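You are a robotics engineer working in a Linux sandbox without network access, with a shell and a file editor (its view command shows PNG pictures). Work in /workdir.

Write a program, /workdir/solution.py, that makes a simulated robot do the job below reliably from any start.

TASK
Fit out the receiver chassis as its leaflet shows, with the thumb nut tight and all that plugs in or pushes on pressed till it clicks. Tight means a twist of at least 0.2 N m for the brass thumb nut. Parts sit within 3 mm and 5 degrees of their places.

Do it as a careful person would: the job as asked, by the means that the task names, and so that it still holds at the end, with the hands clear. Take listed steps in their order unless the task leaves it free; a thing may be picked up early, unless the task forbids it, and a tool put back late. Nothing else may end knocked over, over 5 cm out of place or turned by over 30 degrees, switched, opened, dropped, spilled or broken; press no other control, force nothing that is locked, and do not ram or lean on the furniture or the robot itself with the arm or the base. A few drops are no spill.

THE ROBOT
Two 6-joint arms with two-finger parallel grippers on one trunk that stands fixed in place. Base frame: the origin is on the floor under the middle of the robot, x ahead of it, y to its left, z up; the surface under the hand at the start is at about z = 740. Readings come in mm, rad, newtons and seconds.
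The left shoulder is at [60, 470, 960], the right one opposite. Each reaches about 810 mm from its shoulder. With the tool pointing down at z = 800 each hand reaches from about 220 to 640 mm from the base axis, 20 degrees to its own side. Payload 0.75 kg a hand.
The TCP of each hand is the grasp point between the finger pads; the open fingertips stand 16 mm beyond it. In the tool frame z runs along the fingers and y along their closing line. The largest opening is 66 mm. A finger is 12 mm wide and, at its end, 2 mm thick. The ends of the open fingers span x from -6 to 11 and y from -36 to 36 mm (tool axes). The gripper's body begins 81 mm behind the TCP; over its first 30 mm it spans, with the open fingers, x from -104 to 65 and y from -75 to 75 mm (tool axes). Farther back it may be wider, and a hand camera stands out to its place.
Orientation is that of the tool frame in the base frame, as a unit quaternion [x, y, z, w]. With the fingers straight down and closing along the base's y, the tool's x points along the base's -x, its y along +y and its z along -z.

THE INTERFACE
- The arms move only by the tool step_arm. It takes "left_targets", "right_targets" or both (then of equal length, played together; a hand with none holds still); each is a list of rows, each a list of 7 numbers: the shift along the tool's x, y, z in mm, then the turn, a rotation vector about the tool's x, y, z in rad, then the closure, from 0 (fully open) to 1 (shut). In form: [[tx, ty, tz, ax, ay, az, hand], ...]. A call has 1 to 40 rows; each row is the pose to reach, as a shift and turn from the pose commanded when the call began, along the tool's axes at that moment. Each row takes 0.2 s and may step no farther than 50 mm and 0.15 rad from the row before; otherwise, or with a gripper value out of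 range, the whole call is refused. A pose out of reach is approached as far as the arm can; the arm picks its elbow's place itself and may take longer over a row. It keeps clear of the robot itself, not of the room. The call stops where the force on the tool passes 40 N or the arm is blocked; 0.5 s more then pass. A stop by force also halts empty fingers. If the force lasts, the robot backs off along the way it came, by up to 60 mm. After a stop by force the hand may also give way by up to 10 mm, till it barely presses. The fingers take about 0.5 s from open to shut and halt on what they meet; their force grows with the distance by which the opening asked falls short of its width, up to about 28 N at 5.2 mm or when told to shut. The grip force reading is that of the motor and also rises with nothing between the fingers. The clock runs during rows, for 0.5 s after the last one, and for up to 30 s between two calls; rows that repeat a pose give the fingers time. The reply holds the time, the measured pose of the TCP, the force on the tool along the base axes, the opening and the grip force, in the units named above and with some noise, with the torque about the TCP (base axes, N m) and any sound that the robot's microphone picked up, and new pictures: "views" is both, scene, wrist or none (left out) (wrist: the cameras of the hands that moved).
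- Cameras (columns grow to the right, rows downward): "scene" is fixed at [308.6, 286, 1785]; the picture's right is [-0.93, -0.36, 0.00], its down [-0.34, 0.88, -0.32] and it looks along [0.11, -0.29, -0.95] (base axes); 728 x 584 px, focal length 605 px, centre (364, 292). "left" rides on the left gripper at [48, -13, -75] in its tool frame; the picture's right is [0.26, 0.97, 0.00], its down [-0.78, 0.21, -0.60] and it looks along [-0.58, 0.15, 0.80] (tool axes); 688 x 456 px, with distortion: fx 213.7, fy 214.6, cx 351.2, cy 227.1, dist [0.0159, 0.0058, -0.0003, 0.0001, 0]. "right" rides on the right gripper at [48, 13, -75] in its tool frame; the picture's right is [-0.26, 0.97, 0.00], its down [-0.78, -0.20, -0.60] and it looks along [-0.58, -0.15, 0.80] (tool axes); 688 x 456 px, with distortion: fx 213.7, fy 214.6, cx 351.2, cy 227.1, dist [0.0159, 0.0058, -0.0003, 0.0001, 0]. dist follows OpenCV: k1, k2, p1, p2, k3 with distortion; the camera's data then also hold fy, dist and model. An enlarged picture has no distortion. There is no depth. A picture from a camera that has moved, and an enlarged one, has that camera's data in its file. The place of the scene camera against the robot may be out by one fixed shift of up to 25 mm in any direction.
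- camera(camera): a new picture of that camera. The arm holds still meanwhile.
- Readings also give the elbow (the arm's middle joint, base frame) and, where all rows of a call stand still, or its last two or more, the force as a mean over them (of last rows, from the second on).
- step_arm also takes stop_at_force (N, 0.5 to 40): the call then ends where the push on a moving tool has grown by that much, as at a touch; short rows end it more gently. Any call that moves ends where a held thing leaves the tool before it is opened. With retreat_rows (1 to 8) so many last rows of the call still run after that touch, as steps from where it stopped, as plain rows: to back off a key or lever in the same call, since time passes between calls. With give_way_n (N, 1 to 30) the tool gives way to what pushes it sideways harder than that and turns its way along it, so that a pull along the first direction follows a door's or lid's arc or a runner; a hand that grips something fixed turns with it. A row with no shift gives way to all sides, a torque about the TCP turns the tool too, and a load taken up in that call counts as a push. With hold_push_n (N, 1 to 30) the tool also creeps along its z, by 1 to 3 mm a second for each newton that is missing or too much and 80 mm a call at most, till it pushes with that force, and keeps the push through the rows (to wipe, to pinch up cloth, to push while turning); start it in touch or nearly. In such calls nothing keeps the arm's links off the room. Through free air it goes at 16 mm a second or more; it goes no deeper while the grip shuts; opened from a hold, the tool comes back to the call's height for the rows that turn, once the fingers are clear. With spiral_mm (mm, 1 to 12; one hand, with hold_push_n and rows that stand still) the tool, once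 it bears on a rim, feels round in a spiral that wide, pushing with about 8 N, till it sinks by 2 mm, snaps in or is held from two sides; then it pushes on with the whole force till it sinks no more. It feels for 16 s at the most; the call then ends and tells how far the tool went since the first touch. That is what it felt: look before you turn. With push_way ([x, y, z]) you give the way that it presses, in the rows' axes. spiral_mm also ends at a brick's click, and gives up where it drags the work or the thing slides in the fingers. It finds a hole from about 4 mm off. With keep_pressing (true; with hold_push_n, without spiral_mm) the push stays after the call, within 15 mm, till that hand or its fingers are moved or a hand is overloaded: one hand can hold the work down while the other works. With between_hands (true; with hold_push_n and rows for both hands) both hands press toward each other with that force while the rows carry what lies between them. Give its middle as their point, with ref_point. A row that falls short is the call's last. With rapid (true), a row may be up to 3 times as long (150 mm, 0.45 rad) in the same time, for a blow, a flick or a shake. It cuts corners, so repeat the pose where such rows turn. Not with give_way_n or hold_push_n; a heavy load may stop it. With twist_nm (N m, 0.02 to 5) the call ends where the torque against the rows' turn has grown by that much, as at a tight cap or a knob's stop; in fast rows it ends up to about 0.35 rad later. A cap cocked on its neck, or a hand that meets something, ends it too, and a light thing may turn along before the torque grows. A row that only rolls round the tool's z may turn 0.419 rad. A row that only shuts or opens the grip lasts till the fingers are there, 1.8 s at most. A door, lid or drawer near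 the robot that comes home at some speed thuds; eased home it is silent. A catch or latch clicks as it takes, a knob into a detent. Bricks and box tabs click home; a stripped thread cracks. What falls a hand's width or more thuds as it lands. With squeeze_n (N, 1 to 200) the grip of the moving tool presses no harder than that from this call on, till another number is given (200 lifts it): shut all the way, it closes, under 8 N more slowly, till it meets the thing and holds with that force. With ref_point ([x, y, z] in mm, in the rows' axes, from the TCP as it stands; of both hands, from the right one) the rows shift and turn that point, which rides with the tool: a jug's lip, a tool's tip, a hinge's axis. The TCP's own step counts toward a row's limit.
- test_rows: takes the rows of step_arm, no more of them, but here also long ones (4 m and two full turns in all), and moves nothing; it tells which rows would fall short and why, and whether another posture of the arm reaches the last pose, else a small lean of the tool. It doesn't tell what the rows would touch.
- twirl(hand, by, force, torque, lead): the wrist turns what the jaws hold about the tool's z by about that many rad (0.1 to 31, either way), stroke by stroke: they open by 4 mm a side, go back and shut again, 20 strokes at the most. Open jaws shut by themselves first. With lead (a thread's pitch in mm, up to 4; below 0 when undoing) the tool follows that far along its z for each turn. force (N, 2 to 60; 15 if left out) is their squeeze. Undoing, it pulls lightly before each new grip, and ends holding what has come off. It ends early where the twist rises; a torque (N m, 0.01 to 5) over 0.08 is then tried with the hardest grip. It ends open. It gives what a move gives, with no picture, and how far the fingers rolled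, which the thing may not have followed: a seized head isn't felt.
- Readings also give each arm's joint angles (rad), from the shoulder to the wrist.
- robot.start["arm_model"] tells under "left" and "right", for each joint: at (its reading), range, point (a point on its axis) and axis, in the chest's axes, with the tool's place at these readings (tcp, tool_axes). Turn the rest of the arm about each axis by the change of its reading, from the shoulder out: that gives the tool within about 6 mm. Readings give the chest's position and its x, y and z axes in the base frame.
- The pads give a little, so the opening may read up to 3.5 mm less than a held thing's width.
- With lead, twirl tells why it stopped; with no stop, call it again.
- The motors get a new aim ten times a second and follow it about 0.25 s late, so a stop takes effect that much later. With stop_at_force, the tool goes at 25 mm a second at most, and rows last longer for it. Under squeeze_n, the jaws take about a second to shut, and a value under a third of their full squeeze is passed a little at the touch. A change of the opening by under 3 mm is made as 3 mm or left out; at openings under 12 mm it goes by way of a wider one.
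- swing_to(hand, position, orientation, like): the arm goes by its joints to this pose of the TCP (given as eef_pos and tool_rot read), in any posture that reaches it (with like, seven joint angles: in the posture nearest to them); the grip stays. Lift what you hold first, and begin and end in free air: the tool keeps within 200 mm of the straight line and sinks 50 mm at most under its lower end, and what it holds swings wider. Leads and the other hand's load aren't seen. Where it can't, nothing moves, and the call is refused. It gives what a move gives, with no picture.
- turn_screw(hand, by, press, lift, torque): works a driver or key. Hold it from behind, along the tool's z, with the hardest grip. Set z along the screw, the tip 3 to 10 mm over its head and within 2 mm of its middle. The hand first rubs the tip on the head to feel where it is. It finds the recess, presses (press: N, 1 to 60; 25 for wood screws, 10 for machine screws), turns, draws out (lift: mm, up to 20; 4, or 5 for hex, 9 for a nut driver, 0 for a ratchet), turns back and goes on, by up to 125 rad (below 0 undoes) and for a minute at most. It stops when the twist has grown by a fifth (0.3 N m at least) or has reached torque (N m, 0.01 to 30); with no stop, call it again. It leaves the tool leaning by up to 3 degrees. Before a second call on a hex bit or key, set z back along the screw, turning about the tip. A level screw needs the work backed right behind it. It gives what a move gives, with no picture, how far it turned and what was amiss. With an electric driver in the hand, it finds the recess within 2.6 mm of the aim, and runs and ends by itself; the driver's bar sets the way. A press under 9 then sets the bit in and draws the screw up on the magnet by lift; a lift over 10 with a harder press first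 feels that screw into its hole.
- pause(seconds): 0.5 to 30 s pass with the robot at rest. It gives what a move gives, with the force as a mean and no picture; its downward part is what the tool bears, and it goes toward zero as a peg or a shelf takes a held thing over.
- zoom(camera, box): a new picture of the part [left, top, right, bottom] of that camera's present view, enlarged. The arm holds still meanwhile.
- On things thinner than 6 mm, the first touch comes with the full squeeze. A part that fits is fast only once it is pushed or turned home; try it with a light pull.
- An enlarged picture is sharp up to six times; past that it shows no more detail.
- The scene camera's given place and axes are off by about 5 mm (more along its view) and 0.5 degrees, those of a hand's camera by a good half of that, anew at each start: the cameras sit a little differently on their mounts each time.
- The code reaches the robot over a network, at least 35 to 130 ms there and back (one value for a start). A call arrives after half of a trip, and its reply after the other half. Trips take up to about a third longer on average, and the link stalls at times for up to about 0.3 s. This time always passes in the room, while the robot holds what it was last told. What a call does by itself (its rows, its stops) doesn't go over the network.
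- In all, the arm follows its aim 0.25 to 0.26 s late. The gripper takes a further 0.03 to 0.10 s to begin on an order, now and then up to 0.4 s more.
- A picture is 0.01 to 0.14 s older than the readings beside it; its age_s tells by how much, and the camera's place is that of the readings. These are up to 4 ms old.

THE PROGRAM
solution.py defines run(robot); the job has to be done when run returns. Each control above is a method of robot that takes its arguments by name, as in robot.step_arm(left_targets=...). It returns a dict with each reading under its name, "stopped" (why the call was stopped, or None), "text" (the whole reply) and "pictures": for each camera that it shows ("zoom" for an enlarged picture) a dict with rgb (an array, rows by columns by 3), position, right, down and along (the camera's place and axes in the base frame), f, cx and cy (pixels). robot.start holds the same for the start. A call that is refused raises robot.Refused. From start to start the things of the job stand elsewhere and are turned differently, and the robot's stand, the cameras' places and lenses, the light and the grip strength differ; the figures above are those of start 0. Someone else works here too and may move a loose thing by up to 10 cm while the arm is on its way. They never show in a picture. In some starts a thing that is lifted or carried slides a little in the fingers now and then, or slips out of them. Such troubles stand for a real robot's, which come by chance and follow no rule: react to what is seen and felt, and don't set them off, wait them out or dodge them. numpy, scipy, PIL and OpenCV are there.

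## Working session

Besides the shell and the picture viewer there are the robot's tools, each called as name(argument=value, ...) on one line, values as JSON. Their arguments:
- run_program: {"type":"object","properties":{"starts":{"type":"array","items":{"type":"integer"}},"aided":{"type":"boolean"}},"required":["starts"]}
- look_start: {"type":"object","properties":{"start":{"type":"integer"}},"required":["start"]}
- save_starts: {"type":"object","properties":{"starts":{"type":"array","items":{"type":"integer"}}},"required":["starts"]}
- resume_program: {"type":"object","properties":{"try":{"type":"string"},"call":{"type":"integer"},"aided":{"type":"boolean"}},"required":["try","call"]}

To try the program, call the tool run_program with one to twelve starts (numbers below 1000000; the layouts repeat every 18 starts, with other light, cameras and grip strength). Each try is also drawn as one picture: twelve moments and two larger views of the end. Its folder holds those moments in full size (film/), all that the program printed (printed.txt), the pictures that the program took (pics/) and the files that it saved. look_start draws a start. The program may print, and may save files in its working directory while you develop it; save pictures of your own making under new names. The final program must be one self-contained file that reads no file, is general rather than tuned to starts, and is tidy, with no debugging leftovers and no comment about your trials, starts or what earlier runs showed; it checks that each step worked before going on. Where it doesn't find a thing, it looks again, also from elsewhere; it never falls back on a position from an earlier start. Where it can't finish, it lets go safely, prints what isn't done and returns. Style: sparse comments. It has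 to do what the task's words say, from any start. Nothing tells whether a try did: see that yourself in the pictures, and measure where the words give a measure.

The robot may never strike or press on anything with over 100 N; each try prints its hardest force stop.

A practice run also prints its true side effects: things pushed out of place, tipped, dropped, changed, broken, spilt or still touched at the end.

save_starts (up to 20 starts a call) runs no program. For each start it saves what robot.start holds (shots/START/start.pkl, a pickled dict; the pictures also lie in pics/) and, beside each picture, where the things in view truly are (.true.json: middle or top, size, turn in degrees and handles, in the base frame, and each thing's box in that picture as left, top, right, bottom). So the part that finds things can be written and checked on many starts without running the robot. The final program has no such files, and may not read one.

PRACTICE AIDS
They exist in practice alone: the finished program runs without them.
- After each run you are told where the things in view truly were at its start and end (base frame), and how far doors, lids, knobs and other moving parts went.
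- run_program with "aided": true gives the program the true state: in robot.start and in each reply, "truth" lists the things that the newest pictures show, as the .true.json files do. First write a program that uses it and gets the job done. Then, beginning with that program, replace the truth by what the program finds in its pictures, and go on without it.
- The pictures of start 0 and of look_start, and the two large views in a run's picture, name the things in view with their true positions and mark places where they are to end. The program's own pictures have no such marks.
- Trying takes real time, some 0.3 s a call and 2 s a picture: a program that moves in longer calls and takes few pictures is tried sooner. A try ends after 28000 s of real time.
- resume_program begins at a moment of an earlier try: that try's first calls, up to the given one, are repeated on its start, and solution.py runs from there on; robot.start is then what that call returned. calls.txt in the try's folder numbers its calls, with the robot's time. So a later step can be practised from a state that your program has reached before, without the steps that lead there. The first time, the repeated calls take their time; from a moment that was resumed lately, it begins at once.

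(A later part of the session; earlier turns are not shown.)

```bash
cd /workdir; cat src/d_fit.py src/e_find.py
```

```text
# ---------------------------------------------------------------- fitting shapes to pictures

class View:
    """A picture with its lens. Camera axes are right, down and along."""

    def __init__(self, picture):
        self.rgb = cv2.GaussianBlur(np.asarray(picture["rgb"], np.float32), (0, 0), 0.7)
        self.f = np.array([picture["f"], picture.get("fy") or picture["f"]], float)
        self.dist = np.zeros(5) if picture.get("dist") is None else np.asarray(picture["dist"], float)
        self.centre = np.array([picture["cx"], picture["cy"]], float) - (0 if self.dist.any() else 0.5)
        self.size = np.array(self.rgb.shape[1::-1])
        u, _, v = np.linalg.svd(np.column_stack([picture["right"], picture["down"], picture["along"]]))
        self.given = pose(picture["position"], u @ v)
        self.hidden = np.zeros(self.rgb.shape[:2], np.uint8)

    def pixels(self, points):
        xy = points[..., :2] / np.maximum(points[..., 2:], 1e-3)
        x, y = xy[..., 0], xy[..., 1]
        k1, k2, p1, p2, k3 = self.dist
        r2 = np.minimum(x * x + y * y, 5.0)
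        bent = xy * (1 + r2 * (k1 + r2 * (k2 + r2 * k3)))[..., None]
        bent += np.stack([2 * p1 * x * y + p2 * (r2 + 2 * x * x), p1 * (r2 + 2 * y * y) + 2 * p2 * x * y], -1)
        return bent * self.f + self.centre

    def rays(self, pixels):
        ray = np.concatenate([(pixels - self.centre) / self.f, np.ones(pixels.shape[:-1] + (1,))], -1)
        for _ in range(8 if self.dist.any() else 0):
            ray[..., :2] += 0.8 * (pixels - self.pixels(ray)) / self.f
        return unit(ray)

    def slopes(self, points):
        """How the pixels change with the points: (n, 2, 3)."""
        return np.stack([self.pixels(points + d) - self.pixels(points - d) for d in 0.05 * np.eye(3)], -1) / 0.1

    def shows(self, points, margin=3):
        pixels = self.pixels(points)
        inside = (points[..., 2] > 15) & ((pixels > margin) & (pixels < self.size - 1 - margin)).all(-1)
        pixels = np.clip(pixels, 0, self.size - 1).astype(int)
        return inside & ((self.hidden[pixels[..., 1], pixels[..., 0]] == 0) | (margin < 0))

    def sample(self, pixels):
        grid = pixels.reshape(len(pixels), -1, 2).astype(np.float32)
        values = cv2.remap(self.rgb, grid, None, cv2.INTER_LINEAR, borderMode=cv2.BORDER_REPLICATE)
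        return values.reshape(pixels.shape[:-1] + (3,))


class Outline:
    """The edges of the chosen bodies that a view should show, with the change of colour across each."""

    def __init__(self, view, camera, bodies, chosen, spacing=5.0):
        eye, to_camera = camera[:3, 3], inverse(camera)
        parts = [[np.zeros((0, 3))], [np.zeros((0, 3))], [np.zeros(0)], [np.zeros(0, int)]]
        for number in chosen:
            body = bodies[number]
            if not isinstance(body.shape, Round):
                continue
            middle = apply(to_camera @ body.place, body.shape.middle)
            span = body.shape.reach / max(middle[2], 1) * view.f[0] * 2
            if middle[2] < -body.shape.reach or (middle[2] > body.shape.reach and not view.shows(middle, -span)):
                continue
            local, tangent, place = body.shape.edges(apply(inverse(body.place), eye), spacing * norm(middle) / view.f[0])
            for store, values in zip(parts, (local, tangent @ body.axes.T, place, np.full(len(local), number))):
                store.append(values)
        local, tangent, place, owner = (np.concatenate(p) for p in parts)
        self.view, self.local, self.profile, self.owner = view, local, place, owner
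        points = apply(to_camera, self.world(bodies))
        keep = np.flatnonzero(view.shows(points))
        points, slopes = points[keep], view.slopes(points[keep])
        way = unit(np.einsum("nij,nj->ni", slopes, tangent[keep] @ camera[:3, :3]))
        normal = np.c_[-way[:, 1], way[:, 0]]
        across = np.einsum("nij,nj->ni", np.linalg.pinv(slopes), normal)

        def look(index, offset):
            both = np.vstack([points[index] + offset * across[index], points[index] - offset * across[index]])
            return [v.reshape(2, len(index), *v.shape[1:]) for v in cast(eye, unit(both) @ camera[:3, :3].T, bodies)]

        seen = np.arange(len(keep))
        seen = seen[look(seen, 0.1)[0].max(0) > np.linalg.norm(points, axis=1) - 0.3]
        depth, colour, hit = look(seen, 1.3)
        step = colour[0] - colour[1]
        strong = np.linalg.norm(step, axis=1) > 28
        distance = np.linalg.norm(points[seen], axis=1)
        brink = (hit[0] != hit[1]) & (hit == owner[keep[seen]]).any(0)
        good = (strong | brink) & (depth.min(0) > distance - 8)
        # From near by, or on a fallen part, shade and sheen decide which side of a pale edge is the brighter.
        fallen = np.array([body.fallen for body in bodies])[owner[keep[seen]]]
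        pale = (colour.min((0, 2)) > 80) & ((distance < 400) | fallen)
        self.step = np.where((strong & ~pale)[:, None], unit(step), 0)[good]
        self.normal = normal[seen[good]]
        keep = keep[seen[good]]
        self.local, self.profile, self.owner = local[keep], place[keep], owner[keep]

    def world(self, bodies):
        places = np.array([body.place for body in bodies])[self.owner]
        return np.einsum("nij,nj->ni", places[:, :3, :3], self.local) + places[:, :3, 3]

    def strength(self, pixels, offsets):
        """How much the picture looks like each edge, at these offsets along its normal."""
        along = np.c_[self.normal[:, 1], -self.normal[:, 0]][:, None]
        grid = pixels[:, None] + offsets[None, :, None] * self.normal[:, None]
        half = 0.8 * self.normal[:, None]
        change = sum(self.view.sample(grid + k * along + half) - self.view.sample(grid + k * along - half)
                     for k in (-1.5, 0, 1.5)) / 3
        size = np.linalg.norm(change, axis=-1)
        match = np.einsum("nsc,nc->ns", change, self.step)
        return np.where(self.step.any(1)[:, None], 1.6 * match - 0.6 * size, 0.7 * size)

    def measure(self, pixels, reach):
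        """Offset to the likeliest edge within reach, and the trust in it."""
        pitch = max(0.5, reach / 16)
        offsets = np.arange(-reach - pitch, reach + 1.5 * pitch, pitch)
        s = self.strength(pixels, offsets)
        peak = (s[:, 1:-1] >= s[:, :-2]) & (s[:, 1:-1] > s[:, 2:]) & (s[:, 1:-1] > 3)
        worth = np.where(peak, s[:, 1:-1] / (np.abs(s[:, 1:-1]) + 12), 0)
        best = (worth * np.exp(-1.0 * (offsets[1:-1] / reach) ** 2)).argmax(1)
        rows = np.arange(len(s))
        a, b, c = s[rows, best], s[rows, best + 1], s[rows, best + 2]
        fine = np.clip(0.5 * (a - c) / np.minimum(a - 2 * b + c, -1e-6), -0.5, 0.5)
        return offsets[best + 1] + fine * pitch, worth[rows, best]


def lean_axes(body):
    """The twists that a body's five freedoms stand for: three shifts and two leans."""
    B = np.zeros((6, 5))
    B[:3, :3], B[3:, 3:] = body.axes, body.axes[:, :2]
    B[:3, 3:] = body.pivot * np.c_[body.axes[:, 1], -body.axes[:, 0]]
    return B


class Fit:
    """Moves the camera and the bodies in doubt till the edges of the chosen ones lie on those of the view.

    The bodies stay as they are; places tells where they fit. A carried body moves with the camera.
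    """

    def __init__(self, view, camera, spread, bodies, chosen, reaches, start=None, doubts=None, carried=None):
        self.view, self.given, self.bodies = view, bodies, [copy(body) for body in bodies]
        doubts = {bodies.index(body): (doubts or {}).get(body, body.doubt) for body in chosen}
        chosen, carried = list(doubts), bodies.index(carried) if carried else None
        loose = [n for n in chosen if doubts[n] is not None]
        slot = {n: slice(6 + 5 * i, 11 + 5 * i) for i, n in enumerate(loose)}
        bases = {n: lean_axes(bodies[n]) for n in loose}
        prior = block_diag(np.linalg.inv(spread), *[np.diag(doubts[n] ** -2.0) for n in loose])
        state = np.zeros(len(prior))
        if start is not None:
            state[:6] = gap(start, camera)

        def place():
            self.camera = nudged(camera, state[:6])
            for n in loose:
                moved = nudged(bodies[n].place, bases[n] @ state[slot[n]])
                self.bodies[n].place = self.camera @ inverse(camera) @ moved if n == carried else moved

        place()
        for reach in reaches:
            outline = Outline(view, self.camera, self.bodies, chosen)
            for _ in range(2):
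                J, miss, trust = self.rows(outline, reach, slot, bases, len(state), carried)
                share = 1 / (1 + np.bincount(outline.owner, trust, len(bodies)) / 25)[outline.owner]
                step = np.zeros(len(state))
                for _ in range(5):
                    weight = trust * share / (1 + ((miss - J @ step) / max(reach / 3, 0.7)) ** 2) ** 2 / max(reach / 4, 0.6) ** 2
                    information = J.T @ (J * weight[:, None]) + prior
                    step = np.linalg.solve(information, J.T @ (weight * miss) - prior @ state)
                state += step
                place()
        self.owner, self.agree = outline.owner, np.minimum(trust / 0.5, 1) * np.exp(-0.5 * ((miss - J @ step) / 0.9) ** 2)
        self.spread = np.linalg.inv(information)[:6, :6]
        self.places = {body: fitted.place for body, fitted in zip(bodies, self.bodies)}

    def edges_of(self, bodies):
        return np.isin(self.owner, [self.given.index(body) for body in bodies])

    def count(self, bodies):
        return int(self.edges_of(bodies).sum())

    def support(self, bodies):
        """The share of these bodies' edges that the picture bears out."""
        return float(self.agree[self.edges_of(bodies)].sum()) / max(self.count(bodies), 1)

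    def rows(self, outline, reach, slot, bases, size, carried):
        J = np.zeros((len(outline.owner), size))
        if not len(J):
            return J, np.zeros(0), np.zeros(0)
        world = outline.world(self.bodies)
        points = apply(inverse(self.camera), world)
        miss, trust = outline.measure(outline.view.pixels(points), reach)
        pull = np.einsum("ni,nij->nj", outline.normal, outline.view.slopes(points)) @ self.camera[:3, :3].T
        J[:, :6] = -np.c_[pull, np.cross(world - self.camera[:3, 3], pull)] * (outline.owner != carried)[:, None]
        for n in slot:
            own = outline.owner == n
            J[own, slot[n]] = np.c_[pull[own], np.cross(world[own] - self.bodies[n].foot, pull[own])] @ bases[n]
        return J, miss, trust


def spreads(shift, turn_by):
    return np.diag(np.r_[np.broadcast_to(shift, 3), np.broadcast_to(turn_by, 3)] ** 2.0)


FIXED = spreads(1e-3, 1e-6)


# ---------------------------------------------------------------- searching a picture

LEAST_WORTH, PLAIN_WORTH = 0.6, 0.95


def tints(rgb):
    """Brightness and hue, scaled so that a distance of one is a plain difference."""
    log = np.log(np.asarray(rgb, np.float32) + 14)
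    chroma = np.stack([log[..., 0] - log[..., 1], (log[..., 0] + log[..., 1]) / 2 - log[..., 2]], -1)
    chroma /= 0.13 + 0.22 * np.linalg.norm(chroma, axis=-1, keepdims=True)
    return np.concatenate([log.mean(-1, keepdims=True) / 0.42, chroma], -1).astype(np.float32)


def alike(a, b):
    d = a - b
    return np.exp(-0.5 * np.einsum("...c,...c->...", d, d))


def in_strips(function, picture, height=150, rim=10):
    """Works through a big picture in overlapping strips, to spare memory."""
    return np.concatenate([function(picture[max(top - rim, 0):top + height + rim])[min(top, rim):][:height]
                           for top in range(0, len(picture), height)])


def ridge_maps(rgb):
    """For eight directions, how near each pixel is to an edge that faces that way, from 0 to 255."""
    log = cv2.GaussianBlur(np.log(rgb + 14).astype(np.float32), (0, 0), 0.8)
    dx, dy = cv2.Sobel(log, -1, 1, 0, scale=0.125), cv2.Sobel(log, -1, 0, 1, scale=0.125)
    xx, yy, xy = (dx * dx).sum(-1), (dy * dy).sum(-1), (dx * dy).sum(-1)
    size, angle = np.sqrt(xx + yy), 0.5 * np.arctan2(2 * xy, xx - yy)
    strength = size ** 2 / (size ** 2 + 0.035 ** 2)
    maps = [(255 * strength * np.clip(np.cos(2 * (angle - k * np.pi / 8)) * 3 - 2, 0, 1)).round().astype(np.uint8) for k in range(8)]
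    return np.dstack([cv2.GaussianBlur(cv2.dilate(m, np.ones((3, 3))), (0, 0), 1.0) for m in maps])


class Search:
    """Scores places for a set of bodies by the colours that they would show there."""

    def __init__(self, view, camera):
        self.view, self.camera = view, camera
        points = apply(inverse(camera), grid((300, 720), (-340, 400), 10, TABLE))
        table = np.median(view.sample(view.pixels(points[view.shows(points)])[None]), axis=(0, 1))
        self.tints = in_strips(lambda rgb: tints(cv2.GaussianBlur(rgb, (0, 0), 1.0) * (128 / table)), view.rgb)
        self.table = tints(GREY)
        self.ridges = in_strips(lambda rgb: ridge_maps(rgb * (128 / table)), view.rgb)

    def pattern(self, bodies, pitch, most):
        """Points on and round the bodies, the tint of each, and which of them lie on the bodies."""
        eye, main = self.camera[:3, 3], bodies[0]
        middle = apply(main.place, main.shape.middle)
        way = unit(middle - eye)
        right = unit(np.cross(way, [1.0, 0.1, 0.2]))
        steps = np.arange(-main.shape.reach - 8, main.shape.reach + 8, pitch)
        plane = (middle + steps[:, None, None] * right + steps[None, :, None] * np.cross(way, right)).reshape(-1, 3)
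        rays = unit(plane - eye)
        depth, colour, owner = cast(eye, rays, bodies)
        inside = (owner >= 0).reshape(len(steps), -1).astype(np.uint8)
        away = cv2.distanceTransform(1 - inside, cv2.DIST_L2, 3).ravel() * pitch
        _, band = np.unique(np.round(colour / 12), axis=0, return_inverse=True)
        groups = [np.flatnonzero((band.ravel() == b) & (owner >= 0)) for b in np.unique(band)]
        groups = [g[np.linspace(0, len(g) - 1, min(most, (len(g) + 1) // 2)).astype(int)] for g in groups if len(g)]
        ring = np.flatnonzero((away > 3) & (away < 6.5))
        picks = np.concatenate(groups + [ring[np.linspace(0, len(ring) - 1, 18).astype(int)]])
        points = np.where(owner[:, None] >= 0, eye + rays * depth[:, None], plane)
        return points[picks], tints(colour[picks]), owner[picks] >= 0

    def scores(self, pattern, shifts):
        if len(shifts) > 600:
            return np.concatenate([self.scores(pattern, some) for some in np.array_split(shifts, len(shifts) // 500 + 1)])
        points, wanted, inside = pattern
        local = apply(inverse(self.camera), points)[None] + (shifts @ self.camera[:3, :3])[:, None]
        pixels = self.view.pixels(local.astype(np.float32)).astype(np.float32)
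        seen = cv2.remap(self.tints, pixels, None, cv2.INTER_LINEAR, borderValue=tuple(map(float, self.table)))
        own, table = alike(seen, wanted), alike(seen, self.table)
        distinct = 1 - alike(wanted[inside], self.table)
        gain = ((own - table)[:, inside] @ distinct) / (distinct @ distinct)
        return gain * (0.5 + 0.5 * own[:, inside].mean(1)) * (0.6 + 0.4 * table[:, ~inside].mean(1))

    def edge_scores(self, body, shifts, most):
        outline = Outline(self.view, self.camera, [body], [0])
        if len(outline.owner) < 8:
            return np.zeros(len(shifts))
        picks = np.linspace(0, len(outline.owner) - 1, min(most, len(outline.owner))).astype(int)
        local = apply(inverse(self.camera), outline.world([body])[picks])[None] + (shifts @ self.camera[:3, :3])[:, None]
        pixels = np.clip(self.view.pixels(local), 0, self.view.size - 1).round().astype(int)
        way = np.round(np.arctan2(outline.normal[picks, 1], outline.normal[picks, 0]) * 8 / np.pi).astype(int) % 8
        return self.ridges[pixels[..., 1], pixels[..., 0], way].mean(1) / 255

    def chassis(self, place, bodies):
        """The best place for the chassis with the bodies that it carries."""
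        points, wanted, inside = self.pattern(bodies, 3, 10)
        points, place = apply(inverse(place), points), pose((550, 0, TABLE + DECK))
        for span, pitch, angles in (((150, 260), 6, np.arange(-30, 31, 3)), ((7, 7), 1.5, np.arange(-2.5, 2.6, 0.5))):
            shifts = grid((-span[0], span[0]), (-span[1], span[1]), pitch)
            turned = [nudged(place, np.r_[0, 0, 0, angle * UP]) for angle in np.radians(angles)]
            scores = np.array([self.scores((apply(T, points), wanted, inside), shifts) for T in turned])
            angle, shift = np.unravel_index(scores.argmax(), scores.shape)
            place = nudged(turned[angle], np.r_[shifts[shift], 0, 0, 0])
        return place

    def candidates(self, kind, rest, places, count):
        """The best poses on the table for a part that rests so, with their colour scores."""
        lying = abs(rest[2, 2]) < 0.9
        poses = [pose(axes=about_z(yaw)) @ rest for yaw in np.radians(np.arange(0, 360, 12 if lying else 360))]
        cell = np.clip((self.camera[2, 3] - TABLE) / 5, 50, 110) * (1 + lying)
        cells, score = np.floor(places[:, :2] / cell) @ [1, 1000], np.zeros((len(poses), len(places)))
        for own in [np.flatnonzero(cells == number) for number in np.unique(cells)]:
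            middle = places[own].mean(0)
            for n, turned in enumerate(poses):
                body, shifts = Body(kind, SHAPES[kind], pose(middle) @ turned), places[own] - middle
                score[n, own] = self.scores(self.pattern([body], 2.0, 7), shifts) + self.edge_scores(body, shifts, 50)
        found = []
        while len(found) < count and score.max(initial=0) > 0.02:
            n, best = np.unravel_index(score.argmax(), score.shape)
            body, shifts = Body(kind, SHAPES[kind], pose(places[best]) @ poses[n]), grid((-4, 4), (-4, 4), 0.8)
            colour = self.scores(self.pattern([body], 1.5, 20), shifts)
            fine = (colour + self.edge_scores(body, shifts, 200)).argmax()
            found.append((colour[fine], pose(shifts[fine]) @ body.place))
            same_way = [turned[:3, 2] @ body.axes[:, 2] > 0 for turned in poses]
            score[np.ix_(same_way, np.linalg.norm(places - places[best], axis=1) < 14)] = 0
        return found

    def offers(self, kind, rest, places, count, known):
        """Bodies fitted at the best places, each with the worth of its fit."""
        found = []
        for colour, place in self.candidates(kind, rest, places, count):
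            body = Body(kind, SHAPES[kind], place)
            fit = Fit(self.view, self.camera, FIXED, known + [body], [body], (8, 5, 2.5)[not body.fallen:], None, {body: body.on_table(3)})
            body.place, body.doubt = fit.places[body], body.on_table(1)
            body.worth = fit.support([body]) * min(1, fit.count([body]) / 40) + 0.6 * max(colour, 0.15) - 0.06 * body.fallen
            body.why = (fit.support([body]), colour)
            found.append(body)
        return found


def other_poses(part):
    """The other ways in which the part could rest on the same spot."""
    yaw = np.arctan2(part.axes[1, 2], part.axes[0, 2])
    places = [pose((*part.middle[:2], TABLE), about_z(yaw + by)) @ rest for rest in part.outside.rests[:1] + fallen_rests(part.kind)
              for by in np.radians(np.arange(0, 360, 30 if abs(rest[2, 2]) < 0.9 else 360))]
    return [Body(part.kind, part.shape, place) for place in places if place[:3, 2] @ part.axes[:, 2] < 0.95]


def grid(x, y, pitch, z=0.0):
    X, Y = np.meshgrid(np.arange(x[0], x[1] + 0.01, pitch), np.arange(y[0], y[1] + 0.01, pitch))
    return np.c_[X.ravel(), Y.ravel(), np.full(X.size, z)]


def same(body, other, within):
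    return body.kind == other.kind and body.axes[:, 2] @ other.axes[:, 2] > 0.8 and norm(body.middle - other.middle) < within


def fits_among(body, others, eye):
    """Whether the body keeps clear of the others, and isn't wholly behind them."""
    ways = body.spine - eye
    shows = cast(eye, unit(ways), others)[0] > np.linalg.norm(ways, axis=1)
    return shows.any() and all(np.linalg.norm(body.spine[:, None, :2] - other.spine[:, :2], axis=2).min() > 22 for other in others)


def find_parts(search, places, wanted, known, before=(), ruled_out=(), fallen=False, least=LEAST_WORTH):
    """The wanted kinds of part among the places, as bodies; known are the bodies already accounted for.

    A part is likelier to be as it was before. With fallen, those that don't plainly stand are sought in other poses too.
    """
    def rank(body):
        return body.worth + 0.3 * any(same(body, other, 8) for other in before)

    def best(bar):
        found = []
        for body in sorted((body for body in offers if rank(body) > bar), key=rank, reverse=True):
            free = fits_among(body, [other for other in known + found if other.kind in SHAPES], search.camera[:3, 3])
            needed = sum(other.kind == body.kind for other in found) < wanted.count(body.kind)
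            if free and needed and not any(same(body, other, 15) for other in ruled_out):
                found.append(body)
        return found

    kinds = sorted(set(wanted))
    offers = [body for kind in kinds for body in search.offers(kind, np.eye(4), places, 4 + 2 * wanted.count(kind), known)]
    plain = [body.kind for body in best(PLAIN_WORTH)]
    for kind in kinds:
        if fallen and plain.count(kind) < wanted.count(kind):
            offers += [body for rest in fallen_rests(kind) for body in search.offers(kind, rest, places, 6, known)]
    search.all = offers
    return best(least)
```

```bash
cd /workdir; cat src/f_chain.py src/g_hand.py src/h_arm.py
```

```text
# ---------------------------------------------------------------- arm geometry

JOINTS = [0, 1, 3, 4, 5, 6]


class Chain:
    """Waist, shoulder, elbow and a three-joint wrist, measured from the robot's own description."""

    def __init__(self, start, side):
        model = start["arm_model"][side]
        at, points = np.array(model["at"])[JOINTS], np.array(model["point"])[JOINTS]
        self.range, self.sense = np.array(model["range"])[JOINTS], np.sign(model["axis"][0][2])
        self.shoulder = points[1] + start["chest position"]
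        upper = (points[2] - points[1]) @ about_z(self.sense * at[0]) @ about_y(at[1])
        self.upper, self.bend = norm(upper), np.arctan2(upper[0], upper[2])
        self.fore, self.hand = norm(points[4] - points[2]), norm(model["tcp"] - points[4])

    def links(self, q):
        """Tool pose, and the point and the axis of each joint."""
        waist = about_z(self.sense * q[0])
        forearm = waist @ about_y(q[1] + q[2])
        rolled = forearm @ about_z(self.sense * q[3])
        hand = rolled @ about_y(q[4]) @ about_z(self.sense * q[5])
        elbow = self.shoulder + self.upper * (waist @ about_y(q[1] + self.bend))[:, 2]
        wrist = elbow + self.fore * forearm[:, 2]
        axes = [self.sense * UP, waist[:, 1], waist[:, 1], self.sense * forearm[:, 2], rolled[:, 1], self.sense * hand[:, 2]]
        return pose(wrist + self.hand * hand[:, 2], hand), np.array([self.shoulder] * 2 + [elbow] + [wrist] * 3), np.array(axes)

    def forward(self, q):
        return self.links(q)[0]

    def jacobian(self, q, point=(0, 0, 0)):
        T, points, axes = self.links(q)
        return np.vstack([np.cross(axes, apply(T, point) - points).T, axes.T])

    def weight(self, q):
        """The torque of the arm's own weight about each joint, N m."""
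        T, points, axes = self.links(q)
        shoulder, elbow, wrist = points[1:4]
        centres = [0.4 * shoulder + 0.6 * elbow, 0.6 * elbow + 0.4 * wrist, 0.2 * elbow + 0.8 * wrist,
                   wrist + 52 * T[:3, 2], apply(T, (-12, 0, -100))]
        masses = np.array([0.8, 0.4, 0.4, 0.12, 0.75])
        levers = np.cross(np.array(centres)[None] - points[:, None], -9.81e-3 * UP)
        return (np.einsum("jc,jmc->jm", axes, levers) * np.triu(np.ones((6, 5)), -1)) @ masses

    def solve(self, target, near=None):
        """Joint angles for the target, or None. The wrist bends down, unless near has it the other way."""
        way = target[:3, 3] - self.hand * target[:3, 2] - self.shoulder
        cosine = (way @ way - self.upper ** 2 - self.fore ** 2) / (2 * self.upper * self.fore)
        if abs(cosine) > 1:
            return None
        waist, fold = np.arctan2(way[1], way[0]), np.arccos(cosine)
        upper = np.arctan2(norm(way[:2]), way[2]) - np.arctan2(self.fore * np.sin(fold), self.upper + self.fore * cosine)
        W = (about_z(waist) @ about_y(upper + fold)).T @ target[:3, :3]
        ways = [np.array([self.sense * waist, upper - self.bend, fold + self.bend, self.sense * np.arctan2(s * W[1, 2], s * W[0, 2]),
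                          s * np.arccos(min(W[2, 2], 1)), self.sense * np.arctan2(s * W[2, 1], -s * W[2, 0])]) for s in (1, -1)]
        return ways[0] if near is None else min(ways, key=lambda q: norm(q - near))


# ---------------------------------------------------------------- the hand

# One finger in tool axes; y counts from its inner face at the tip.
FINGER_RIMS = np.array([[(-2.1, 0, 16), (-22.05, 5.45, -40)], [(7.65, 0, 16), (-2.1, 0, 16)], [(7.65, 2.5, 16), (14.1, 15.3, -15)]])
FINGER_PARTS = [
    box((-2.2, 7.8), (0, 2.5), (16,)) + box((-19.5, 18), (4.7, 23), (-32,)),
    box((-19.5, 19), (4.7, 23), (-32,)) + box((-23, 25), (5.5, 26), (-39,)) + box((-25, 27), (6.5, 26), (-48,)) + box((-19, 19), (6.5, 26), (-56, -73)),
]


def both_fingers(points, opening):
    one = np.asarray(points, float) + [0, opening / 2, 0]
    return np.stack([one, one * [1, -1, 1]])


def hide_fingers(view, mount, opening):
    for part in FINGER_PARTS:
        for finger in both_fingers(part, opening):
            points = apply(inverse(mount), finger)
            points[:, 2] = np.maximum(points[:, 2], 3)
            cv2.fillConvexPoly(view.hidden, cv2.convexHull(view.pixels(points).round().astype(np.int32)), 1)
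    view.hidden = cv2.dilate(view.hidden, np.ones((7, 7), np.uint8))


def find_mount(view, opening, mount):
    """Where the camera sits in the tool frame, from the fingers' outline."""
    shares = np.linspace(0.04, 0.96, 14)[:, None]
    points = both_fingers(FINGER_RIMS[:, :1] + shares * (FINGER_RIMS[:, 1:] - FINGER_RIMS[:, :1]), opening)
    pixels = view.pixels(apply(inverse(mount), points))
    inside = view.pixels(apply(inverse(mount), both_fingers([(2, 4, -5)], opening)))[:, None]
    normals = unit(np.gradient(pixels, axis=2))[..., ::-1] * [1, -1]
    normals *= np.sign(((pixels - inside) * normals).sum(-1, keepdims=True))
    points, normals = points.reshape(-1, 3), normals.reshape(-1, 2)
    shifts = np.stack(np.meshgrid(*[np.arange(-9, 9.1, 1.0)] * 3), -1).reshape(-1, 3)
    pixels = view.pixels(apply(inverse(mount), points[None, ::2] - shifts[:, None]))
    inner, outer = (np.log(view.sample(pixels + k * normals[::2]).mean(-1) + 15) for k in (-2.5, 2.5))
    state = np.r_[shifts[np.clip(outer - inner, -0.3, 0.6).mean(1).argmax()], 0, 0, 0]
    prior = np.linalg.inv(spreads(5, 0.005))
    for reach in (6, 4, 2.5, 2.5):
        camera, offsets = nudged(mount, state), np.arange(-reach, reach + 0.1, 0.25)
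        local = apply(inverse(camera), points)
        line = view.pixels(local)[:, None] + offsets[:, None] * normals[:, None]
        rise = (view.sample(line + normals[:, None]) - view.sample(line - normals[:, None])).mean(-1)
        pull = np.einsum("ni,nij->nj", normals, view.slopes(local)) @ camera[:3, :3].T
        J, miss = -np.c_[pull, np.cross(points - camera[:3, 3], pull)], offsets[rise.argmax(1)]
        step = np.zeros(6)
        for _ in range(6):
            weight = np.clip(rise.max(1) / 20, 0, 1) / (1 + ((miss - J @ step) / (reach / 3)) ** 2) ** 2 / 4
            step = np.linalg.solve(J.T @ (J * weight[:, None]) + prior, J.T @ (weight * miss) - prior @ state)
        state += step
    return nudged(mount, state)


def rough_camera(view, camera, spread, bodies):
    """The camera pose, within its spread, at which the bodies' colours fall best on the picture."""
    pixels = np.stack(np.meshgrid(*[np.arange(4, n - 4, 5.0) for n in view.size]), -1)
    rays, eye = view.rays(pixels.reshape(-1, 2)) @ camera[:3, :3].T, camera[:3, 3]
    depth, colour, owner = cast(eye, rays, bodies)
    depth = np.where(owner >= 0, depth, (TABLE - eye[2]) / np.minimum(rays[:, 2], -1e-3))
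    points = eye + rays * depth[:, None]
    usable = view.shows(apply(inverse(camera), points)) & (depth < 420)
    marked = np.array([isinstance(b.shape, Round) for b in bodies] + [False])[owner]
    around = cv2.dilate(marked.reshape(pixels.shape[:2]).astype(np.uint8), np.ones((7, 7))).ravel() > 0
    on, off = np.flatnonzero(usable & marked), np.flatnonzero(usable & around & ~marked)
    if min(len(on), len(off)) < 20:
        return camera
    plain = np.percentile(view.sample(pixels.reshape(1, -1, 2)[:, off])[0] / colour[off], 60, axis=0)
    dice = np.random.default_rng(0)
    odds = np.sqrt(1 / np.bincount(owner[on])[owner[on]])
    picks = np.r_[dice.choice(on, 240, p=odds / odds.sum()), dice.choice(off, 120)]
    wanted, local = tints(colour[picks]), (points[picks] - eye).astype(np.float32)
    mean, cover = np.zeros(6), spread
    for blur in (5, 4, 3, 2.5, 2, 1.5):
        picture = tints(cv2.GaussianBlur(view.rgb, (0, 0), blur) / plain)
        picture[view.hidden > 0] = 0
        twists = dice.multivariate_normal(mean, cover, 1500 if blur == 5 else 400)
        moved = ((local - twists[:, None, :3]) @ (turn(twists[:, 3:]) @ camera[:3, :3])).astype(np.float32)
        seen = cv2.remap(picture, view.pixels(moved).astype(np.float32), None, cv2.INTER_NEAREST)
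        score = np.where(seen[..., 0] == 0, 0.35, alike(seen, wanted)).mean(1)
        score -= 0.002 * np.einsum("ni,ij,nj->n", twists, np.linalg.inv(spread), twists)
        best = twists[np.argsort(-score)[:25]]
        mean, cover = best.mean(0), 1.3 * np.cov(best.T) + 0.002 * spread
    return nudged(camera, mean)


# ---------------------------------------------------------------- moving an arm

SAG = np.array([0, -2.5, -2.8, -8, -6, 0]) * 1e-3       # rad of extra aim per N m of the arm's weight
GIVE = np.array([13.3, 4, 4, 19, 11, 40]) * 1e-3        # rad by which a joint yields per N m of load
STICTION = np.array([5.5, 13, 8.5, 2, 2, 3]) * 1e-3       # rad by which a moving joint trails its aim
WIDEST = 66.0
PIVOT = pose((550, 0, 780))
WANDER = spreads(0.8, 0.004)


class Trouble(Exception):
    pass


def lever(arm):
    """Carries a twist over to a point that lies by arm beyond its own."""
    A = np.eye(6)
    A[:3, 3:] = np.cross(arm, np.eye(3))
    return A


def tool_axes(azimuth, tilt):
    """Fingers leaning outward along the azimuth, with a level closing line."""
    return about_z(azimuth) @ about_y(np.pi - tilt)


def between(A, B, pitch, angle=0.1):
    twist = gap(B, A)
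    n = int(max(1, np.ceil(norm(twist[:3]) / pitch), np.ceil(norm(twist[3:]) / angle)))
    return [nudged(A, twist * k / n) for k in range(1, n + 1)]


class Arm:
    """One arm. Poses are true ones; a Kalman filter tracks how the readings differ from them.

    The errors are six joint offsets and three twists: of the base, of the tool, and a local one that fades with travel.
    """

    def __init__(self, robot, side):
        self.robot, self.side, self.sign = robot, side, 1 if side == "left" else -1
        self.chain = Chain(robot.start, side)
        self.errors, self.clicked = np.zeros(24), False
        self.doubt = block_diag(np.diag(np.array([15, 10, 15, 50, 25, 50]) ** 2 * 1e-6),
                                spreads((15, 15, 8), 0.007), spreads(1.5, 0.004), WANDER)
        self.take(robot.start)
        self.seen_from = self.read
        self.mount = inverse(self.read) @ View(robot.start["pictures"][side]).given
        self.reckon(False)
        self.closure = 0.0
        self.held = self.first_grasp = self.grasp = self.hold = None

    def take(self, reply):
        self.reply = reply
        self.read = pose(reply[self.side + "_eef_pos"], Rotation.from_quat(reply[self.side + "_tool_rot"]).as_matrix())
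        q = np.array(reply[self.side + "_joint angles"])[JOINTS]
        self.q = q + np.linalg.pinv(self.chain.jacobian(q)[:3]) @ gap(self.read, self.chain.forward(q))[:3]
        self.opening = reply[self.side + "_opening"]
        self.force = np.array(reply[self.side + "_ft_force"], float)
        self.moment = np.array(reply[self.side + "_moment"], float)
        self.clicked |= bool(re.search("heard:.*(snap|click)", reply.get("text") or ""))

    def frames(self):
        return nudged(PIVOT, self.errors[6:12]) @ inverse(PIVOT), nudged(np.eye(4), self.errors[12:18])

    def tool_at(self, q):
        base, tool = self.frames()
        return nudged(base @ self.chain.forward(q + self.errors[:6]) @ tool, self.errors[18:])

    @property
    def tool(self):
        return self.tool_at(self.q)

    @property
    def azimuth(self):
        side = self.tool[:3, 1]
        return np.arctan2(-side[0], side[1])

    def joints_for(self, target, near=None):
        base, tool = self.frames()
        q = self.chain.solve(inverse(base) @ nudged(target, -self.errors[18:]) @ inverse(tool), near)
        return None if q is None else q - self.errors[:6]

    def bearing(self, point):
        way = point - self.chain.shoulder
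        return np.arctan2(way[1], way[0])

    def expect_camera(self):
        """The camera's pose, its spread, and how it depends on the errors."""
        moved = gap(self.read, self.seen_from)
        self.seen_from = self.read
        keep = np.r_[np.ones(18), np.full(6, np.exp(-(norm(moved[:3]) + 150 * norm(moved[3:]) + 4) / 80))]
        self.errors *= keep
        self.doubt *= np.outer(keep, keep)
        self.doubt[18:, 18:] += (1 - keep[-1] ** 2) * WANDER
        T = self.tool
        camera, axes = T @ self.mount, T[:3, :3]
        H = np.hstack([self.chain.jacobian(self.q + self.errors[:6]), lever(T[:3, 3] - PIVOT[:3, 3]), block_diag(axes, axes), np.eye(6)])
        H = lever(camera[:3, 3] - T[:3, 3]) @ H
        return camera, H @ self.doubt @ H.T, H

    def learn(self, expected, fit):
        camera, spread, H = expected
        gain = self.doubt @ H.T @ np.linalg.inv(spread)
        self.errors += gain @ gap(fit.camera, camera)
        self.doubt -= gain @ (spread - fit.spread) @ gain.T

    def resting(self, q, lead):
        """The command that leaves the joints at q, with their aims ahead of them by lead."""
        return self.chain.forward(q + SAG * self.chain.weight(q) + lead)

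    def reckon(self, known=True):
        """Rows count from the command, which can't be read: it is taken to lie within the joints' stiction."""
        aims = self.chain.solve(self.command, self.q) if known else None
        self.lead = np.zeros(6) if aims is None else np.clip(aims - self.q - SAG * self.chain.weight(self.q), -STICTION, STICTION)
        self.command = self.resting(self.q, self.lead)

    def send(self, commands, loaded=False, **options):
        rows = [row for a, b in zip([self.command] + commands, commands) for row in between(a, b, 48, 0.145)]
        for first in range(0, len(rows), 40):
            part = rows[first:first + 40]
            steps = [[*map(float, gap(inverse(self.command) @ row, np.eye(4))), float(self.closure)] for row in part]
            extra = {k: v for k, v in options.items() if k != "views" or first + 40 >= len(rows)}
            self.take(self.robot.step_arm(**{self.side + "_targets": steps}, **extra))
            self.command = part[-1]
            if re.search("out of reach|leant on", self.reply["text"]) and not loaded:
                self.reckon(False)
                raise Trouble("the arm can't get there")
            if self.reply["stopped"]:
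                self.reckon(False)
                self.command = self.read
                if loaded or "twist_nm" in options:
                    return False
                raise Trouble(f"the arm was {self.reply['stopped']}")
        if not loaded:
            self.reckon()
        return True

    def drive(self, path, wait=1, push=0.0, **options):
        """Follows a path of joint angles, allowing for sag and stiction, and for a downward push."""
        anchor, lead, commands = self.q, self.lead, []
        for q in path:
            share = np.clip(np.abs(q - anchor) / 0.002 - 0.25, 0, 1)
            lead = lead + share * (np.sign(q - anchor) * STICTION - lead)
            anchor = np.where(share > 0.99, q, anchor)
            commands.append(self.resting(q, lead - push / 1000 * GIVE * self.chain.jacobian(q)[2]))
        return self.send(commands + commands[-1:] * wait, loaded=push > 0, **options)

    def follow(self, poses, **options):
        path = [self.q]
        for T in poses:
            path.append(self.joints_for(T, path[-1]))
            if path[-1] is None:
                raise Trouble("a pose is out of reach")
        return self.drive(path[1:], **options)

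    def go(self, target, pitch=12.0, **options):
        return self.follow(between(self.tool, target, pitch), **options)

    def circle(self, hold, foot, first, last, pitch=0.07, **options):
        """Turns the hand from one azimuth to another about the upright through foot."""
        azimuths = np.linspace(first, last, int(abs(last - first) / pitch) + 2)
        poses = [tool_for(hold, foot, azimuth) for azimuth in azimuths]
        return self.follow(between(self.tool, poses[0], 5, 0.07)[:-1] + poses[1:], **options)

    def nudge(self, target, point, upright):
        """A small move of a point of the tool. The big joints stick and jump, so it spares them where it can."""
        scale = 1 / np.array([0.4, 0.4, upright, 0.022, 0.022, 0.1])
        miss = scale * gap(target @ pose(point), self.tool @ pose(point))
        J = scale[:, None] * self.chain.jacobian(self.q + self.errors[:6], point)
        choices = []
        for used in product((0, 1), repeat=3):
            free = J * [*used, 1, 1, 1]
            step = np.linalg.solve(free.T @ free + np.eye(6) / 0.1 ** 2, free.T @ miss)
            scatter = np.where(step * self.lead > 0.7 * np.abs(step) * STICTION, 1, 2.5)[:3] * used * [0.001, 0.001, 0.002]
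            choices.append((norm(miss - J @ step) ** 2 + norm(J[:, :3] * scatter) ** 2, step))
        step = min(choices, key=lambda choice: choice[0])[1]
        rows = 1 + int(norm((miss / scale)[:3]) / 3)
        self.drive([self.q + step * (k + 1) / rows for k in range(rows)])

    def settle(self, target, point, level, upright, tries=7):
        """Nudges till the point lies within so many mm, level and upright, of where it should."""
        for _ in range(tries):
            miss = gap(target @ pose(point), self.tool @ pose(point))
            if norm(miss[:2]) < level and abs(miss[2]) < upright and norm(miss[3:5]) < 0.04:
                return
            self.nudge(target, point, 0.6 * upright)

    def lower(self, target, point, end, step):
        """Lowers the point till it is at end above its place or is held up; tells how high it stands then."""
        stalls, miss = 0, apply(self.tool, point) - apply(target, point)
        while miss[2] > end + 0.5 and stalls < 3 and not self.clicked:
            goal = max(miss[2] - step, end - 1) - stalls
            if norm(miss[:2]) < 0.6 and self.lead[1] > 0.7 * STICTION[1] and not stalls:
                self.send([raised(self.command, goal - miss[2])] * 2)
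            else:
                self.nudge(raised(target, goal), point, 1.0)
            before, miss = miss, apply(self.tool, point) - apply(target, point)
            stalls = stalls + 1 if miss[2] > before[2] - 0.5 else 0
        return miss[2]

    def bear(self, q, point, force):
        """Aims the joints so that the point, if something holds it at q, bears straight down with that force."""
        torque = self.chain.jacobian(q + self.errors[:6], point)[2] * -force / 1000
        end = self.resting(q, GIVE * torque + STICTION * np.tanh(3 * GIVE * torque / STICTION))
        ramp = [nudged(self.command, gap(end, self.command) * k / 3) for k in (1, 2)]
        return self.send(ramp + [end] * 3, loaded=force > 0)

    def press(self, point, lowest, most):
        """Bears down harder and harder till it clicks, or the point slips below lowest or aside."""
        q, start = self.q, apply(self.tool, point)
        for force in np.arange(4, most + 1, 3):
            now = apply(self.tool, point)
            if self.clicked or now[2] < lowest or norm((now - start)[:2]) > 5 or not self.bear(q, point, force):
                break
        self.bear(self.q, point, 0)

    def twist(self, hold, foot, first, last):
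        """A short turn about the upright through foot; tells the torque at its end."""
        self.circle(hold, foot, first, last)
        return self.moment[2] + np.cross(self.tool[:3, 3] - foot, self.force)[2] / 1000

    def hold_on(self, part):
        self.held, self.clicked = part, False
        self.first_grasp = self.grasp = self.hold = pinched(inverse(self.tool) @ part.place)
        part.pivot = apply(inverse(self.hold), PAD)[2]

    def aim_jaws(self, opening):
        self.closure = float(np.clip(1 - opening / WIDEST, 0, 1))

    def jaws(self, opening, **options):
        self.aim_jaws(opening)
        return self.send([self.command] * 2, **options)

    def view(self):
        picture = self.reply["pictures"].pop(self.side, None) or self.robot.camera(camera=self.side)["pictures"][self.side]
        view = View(picture)
        hide_fingers(view, self.mount, self.opening)
        return view
```

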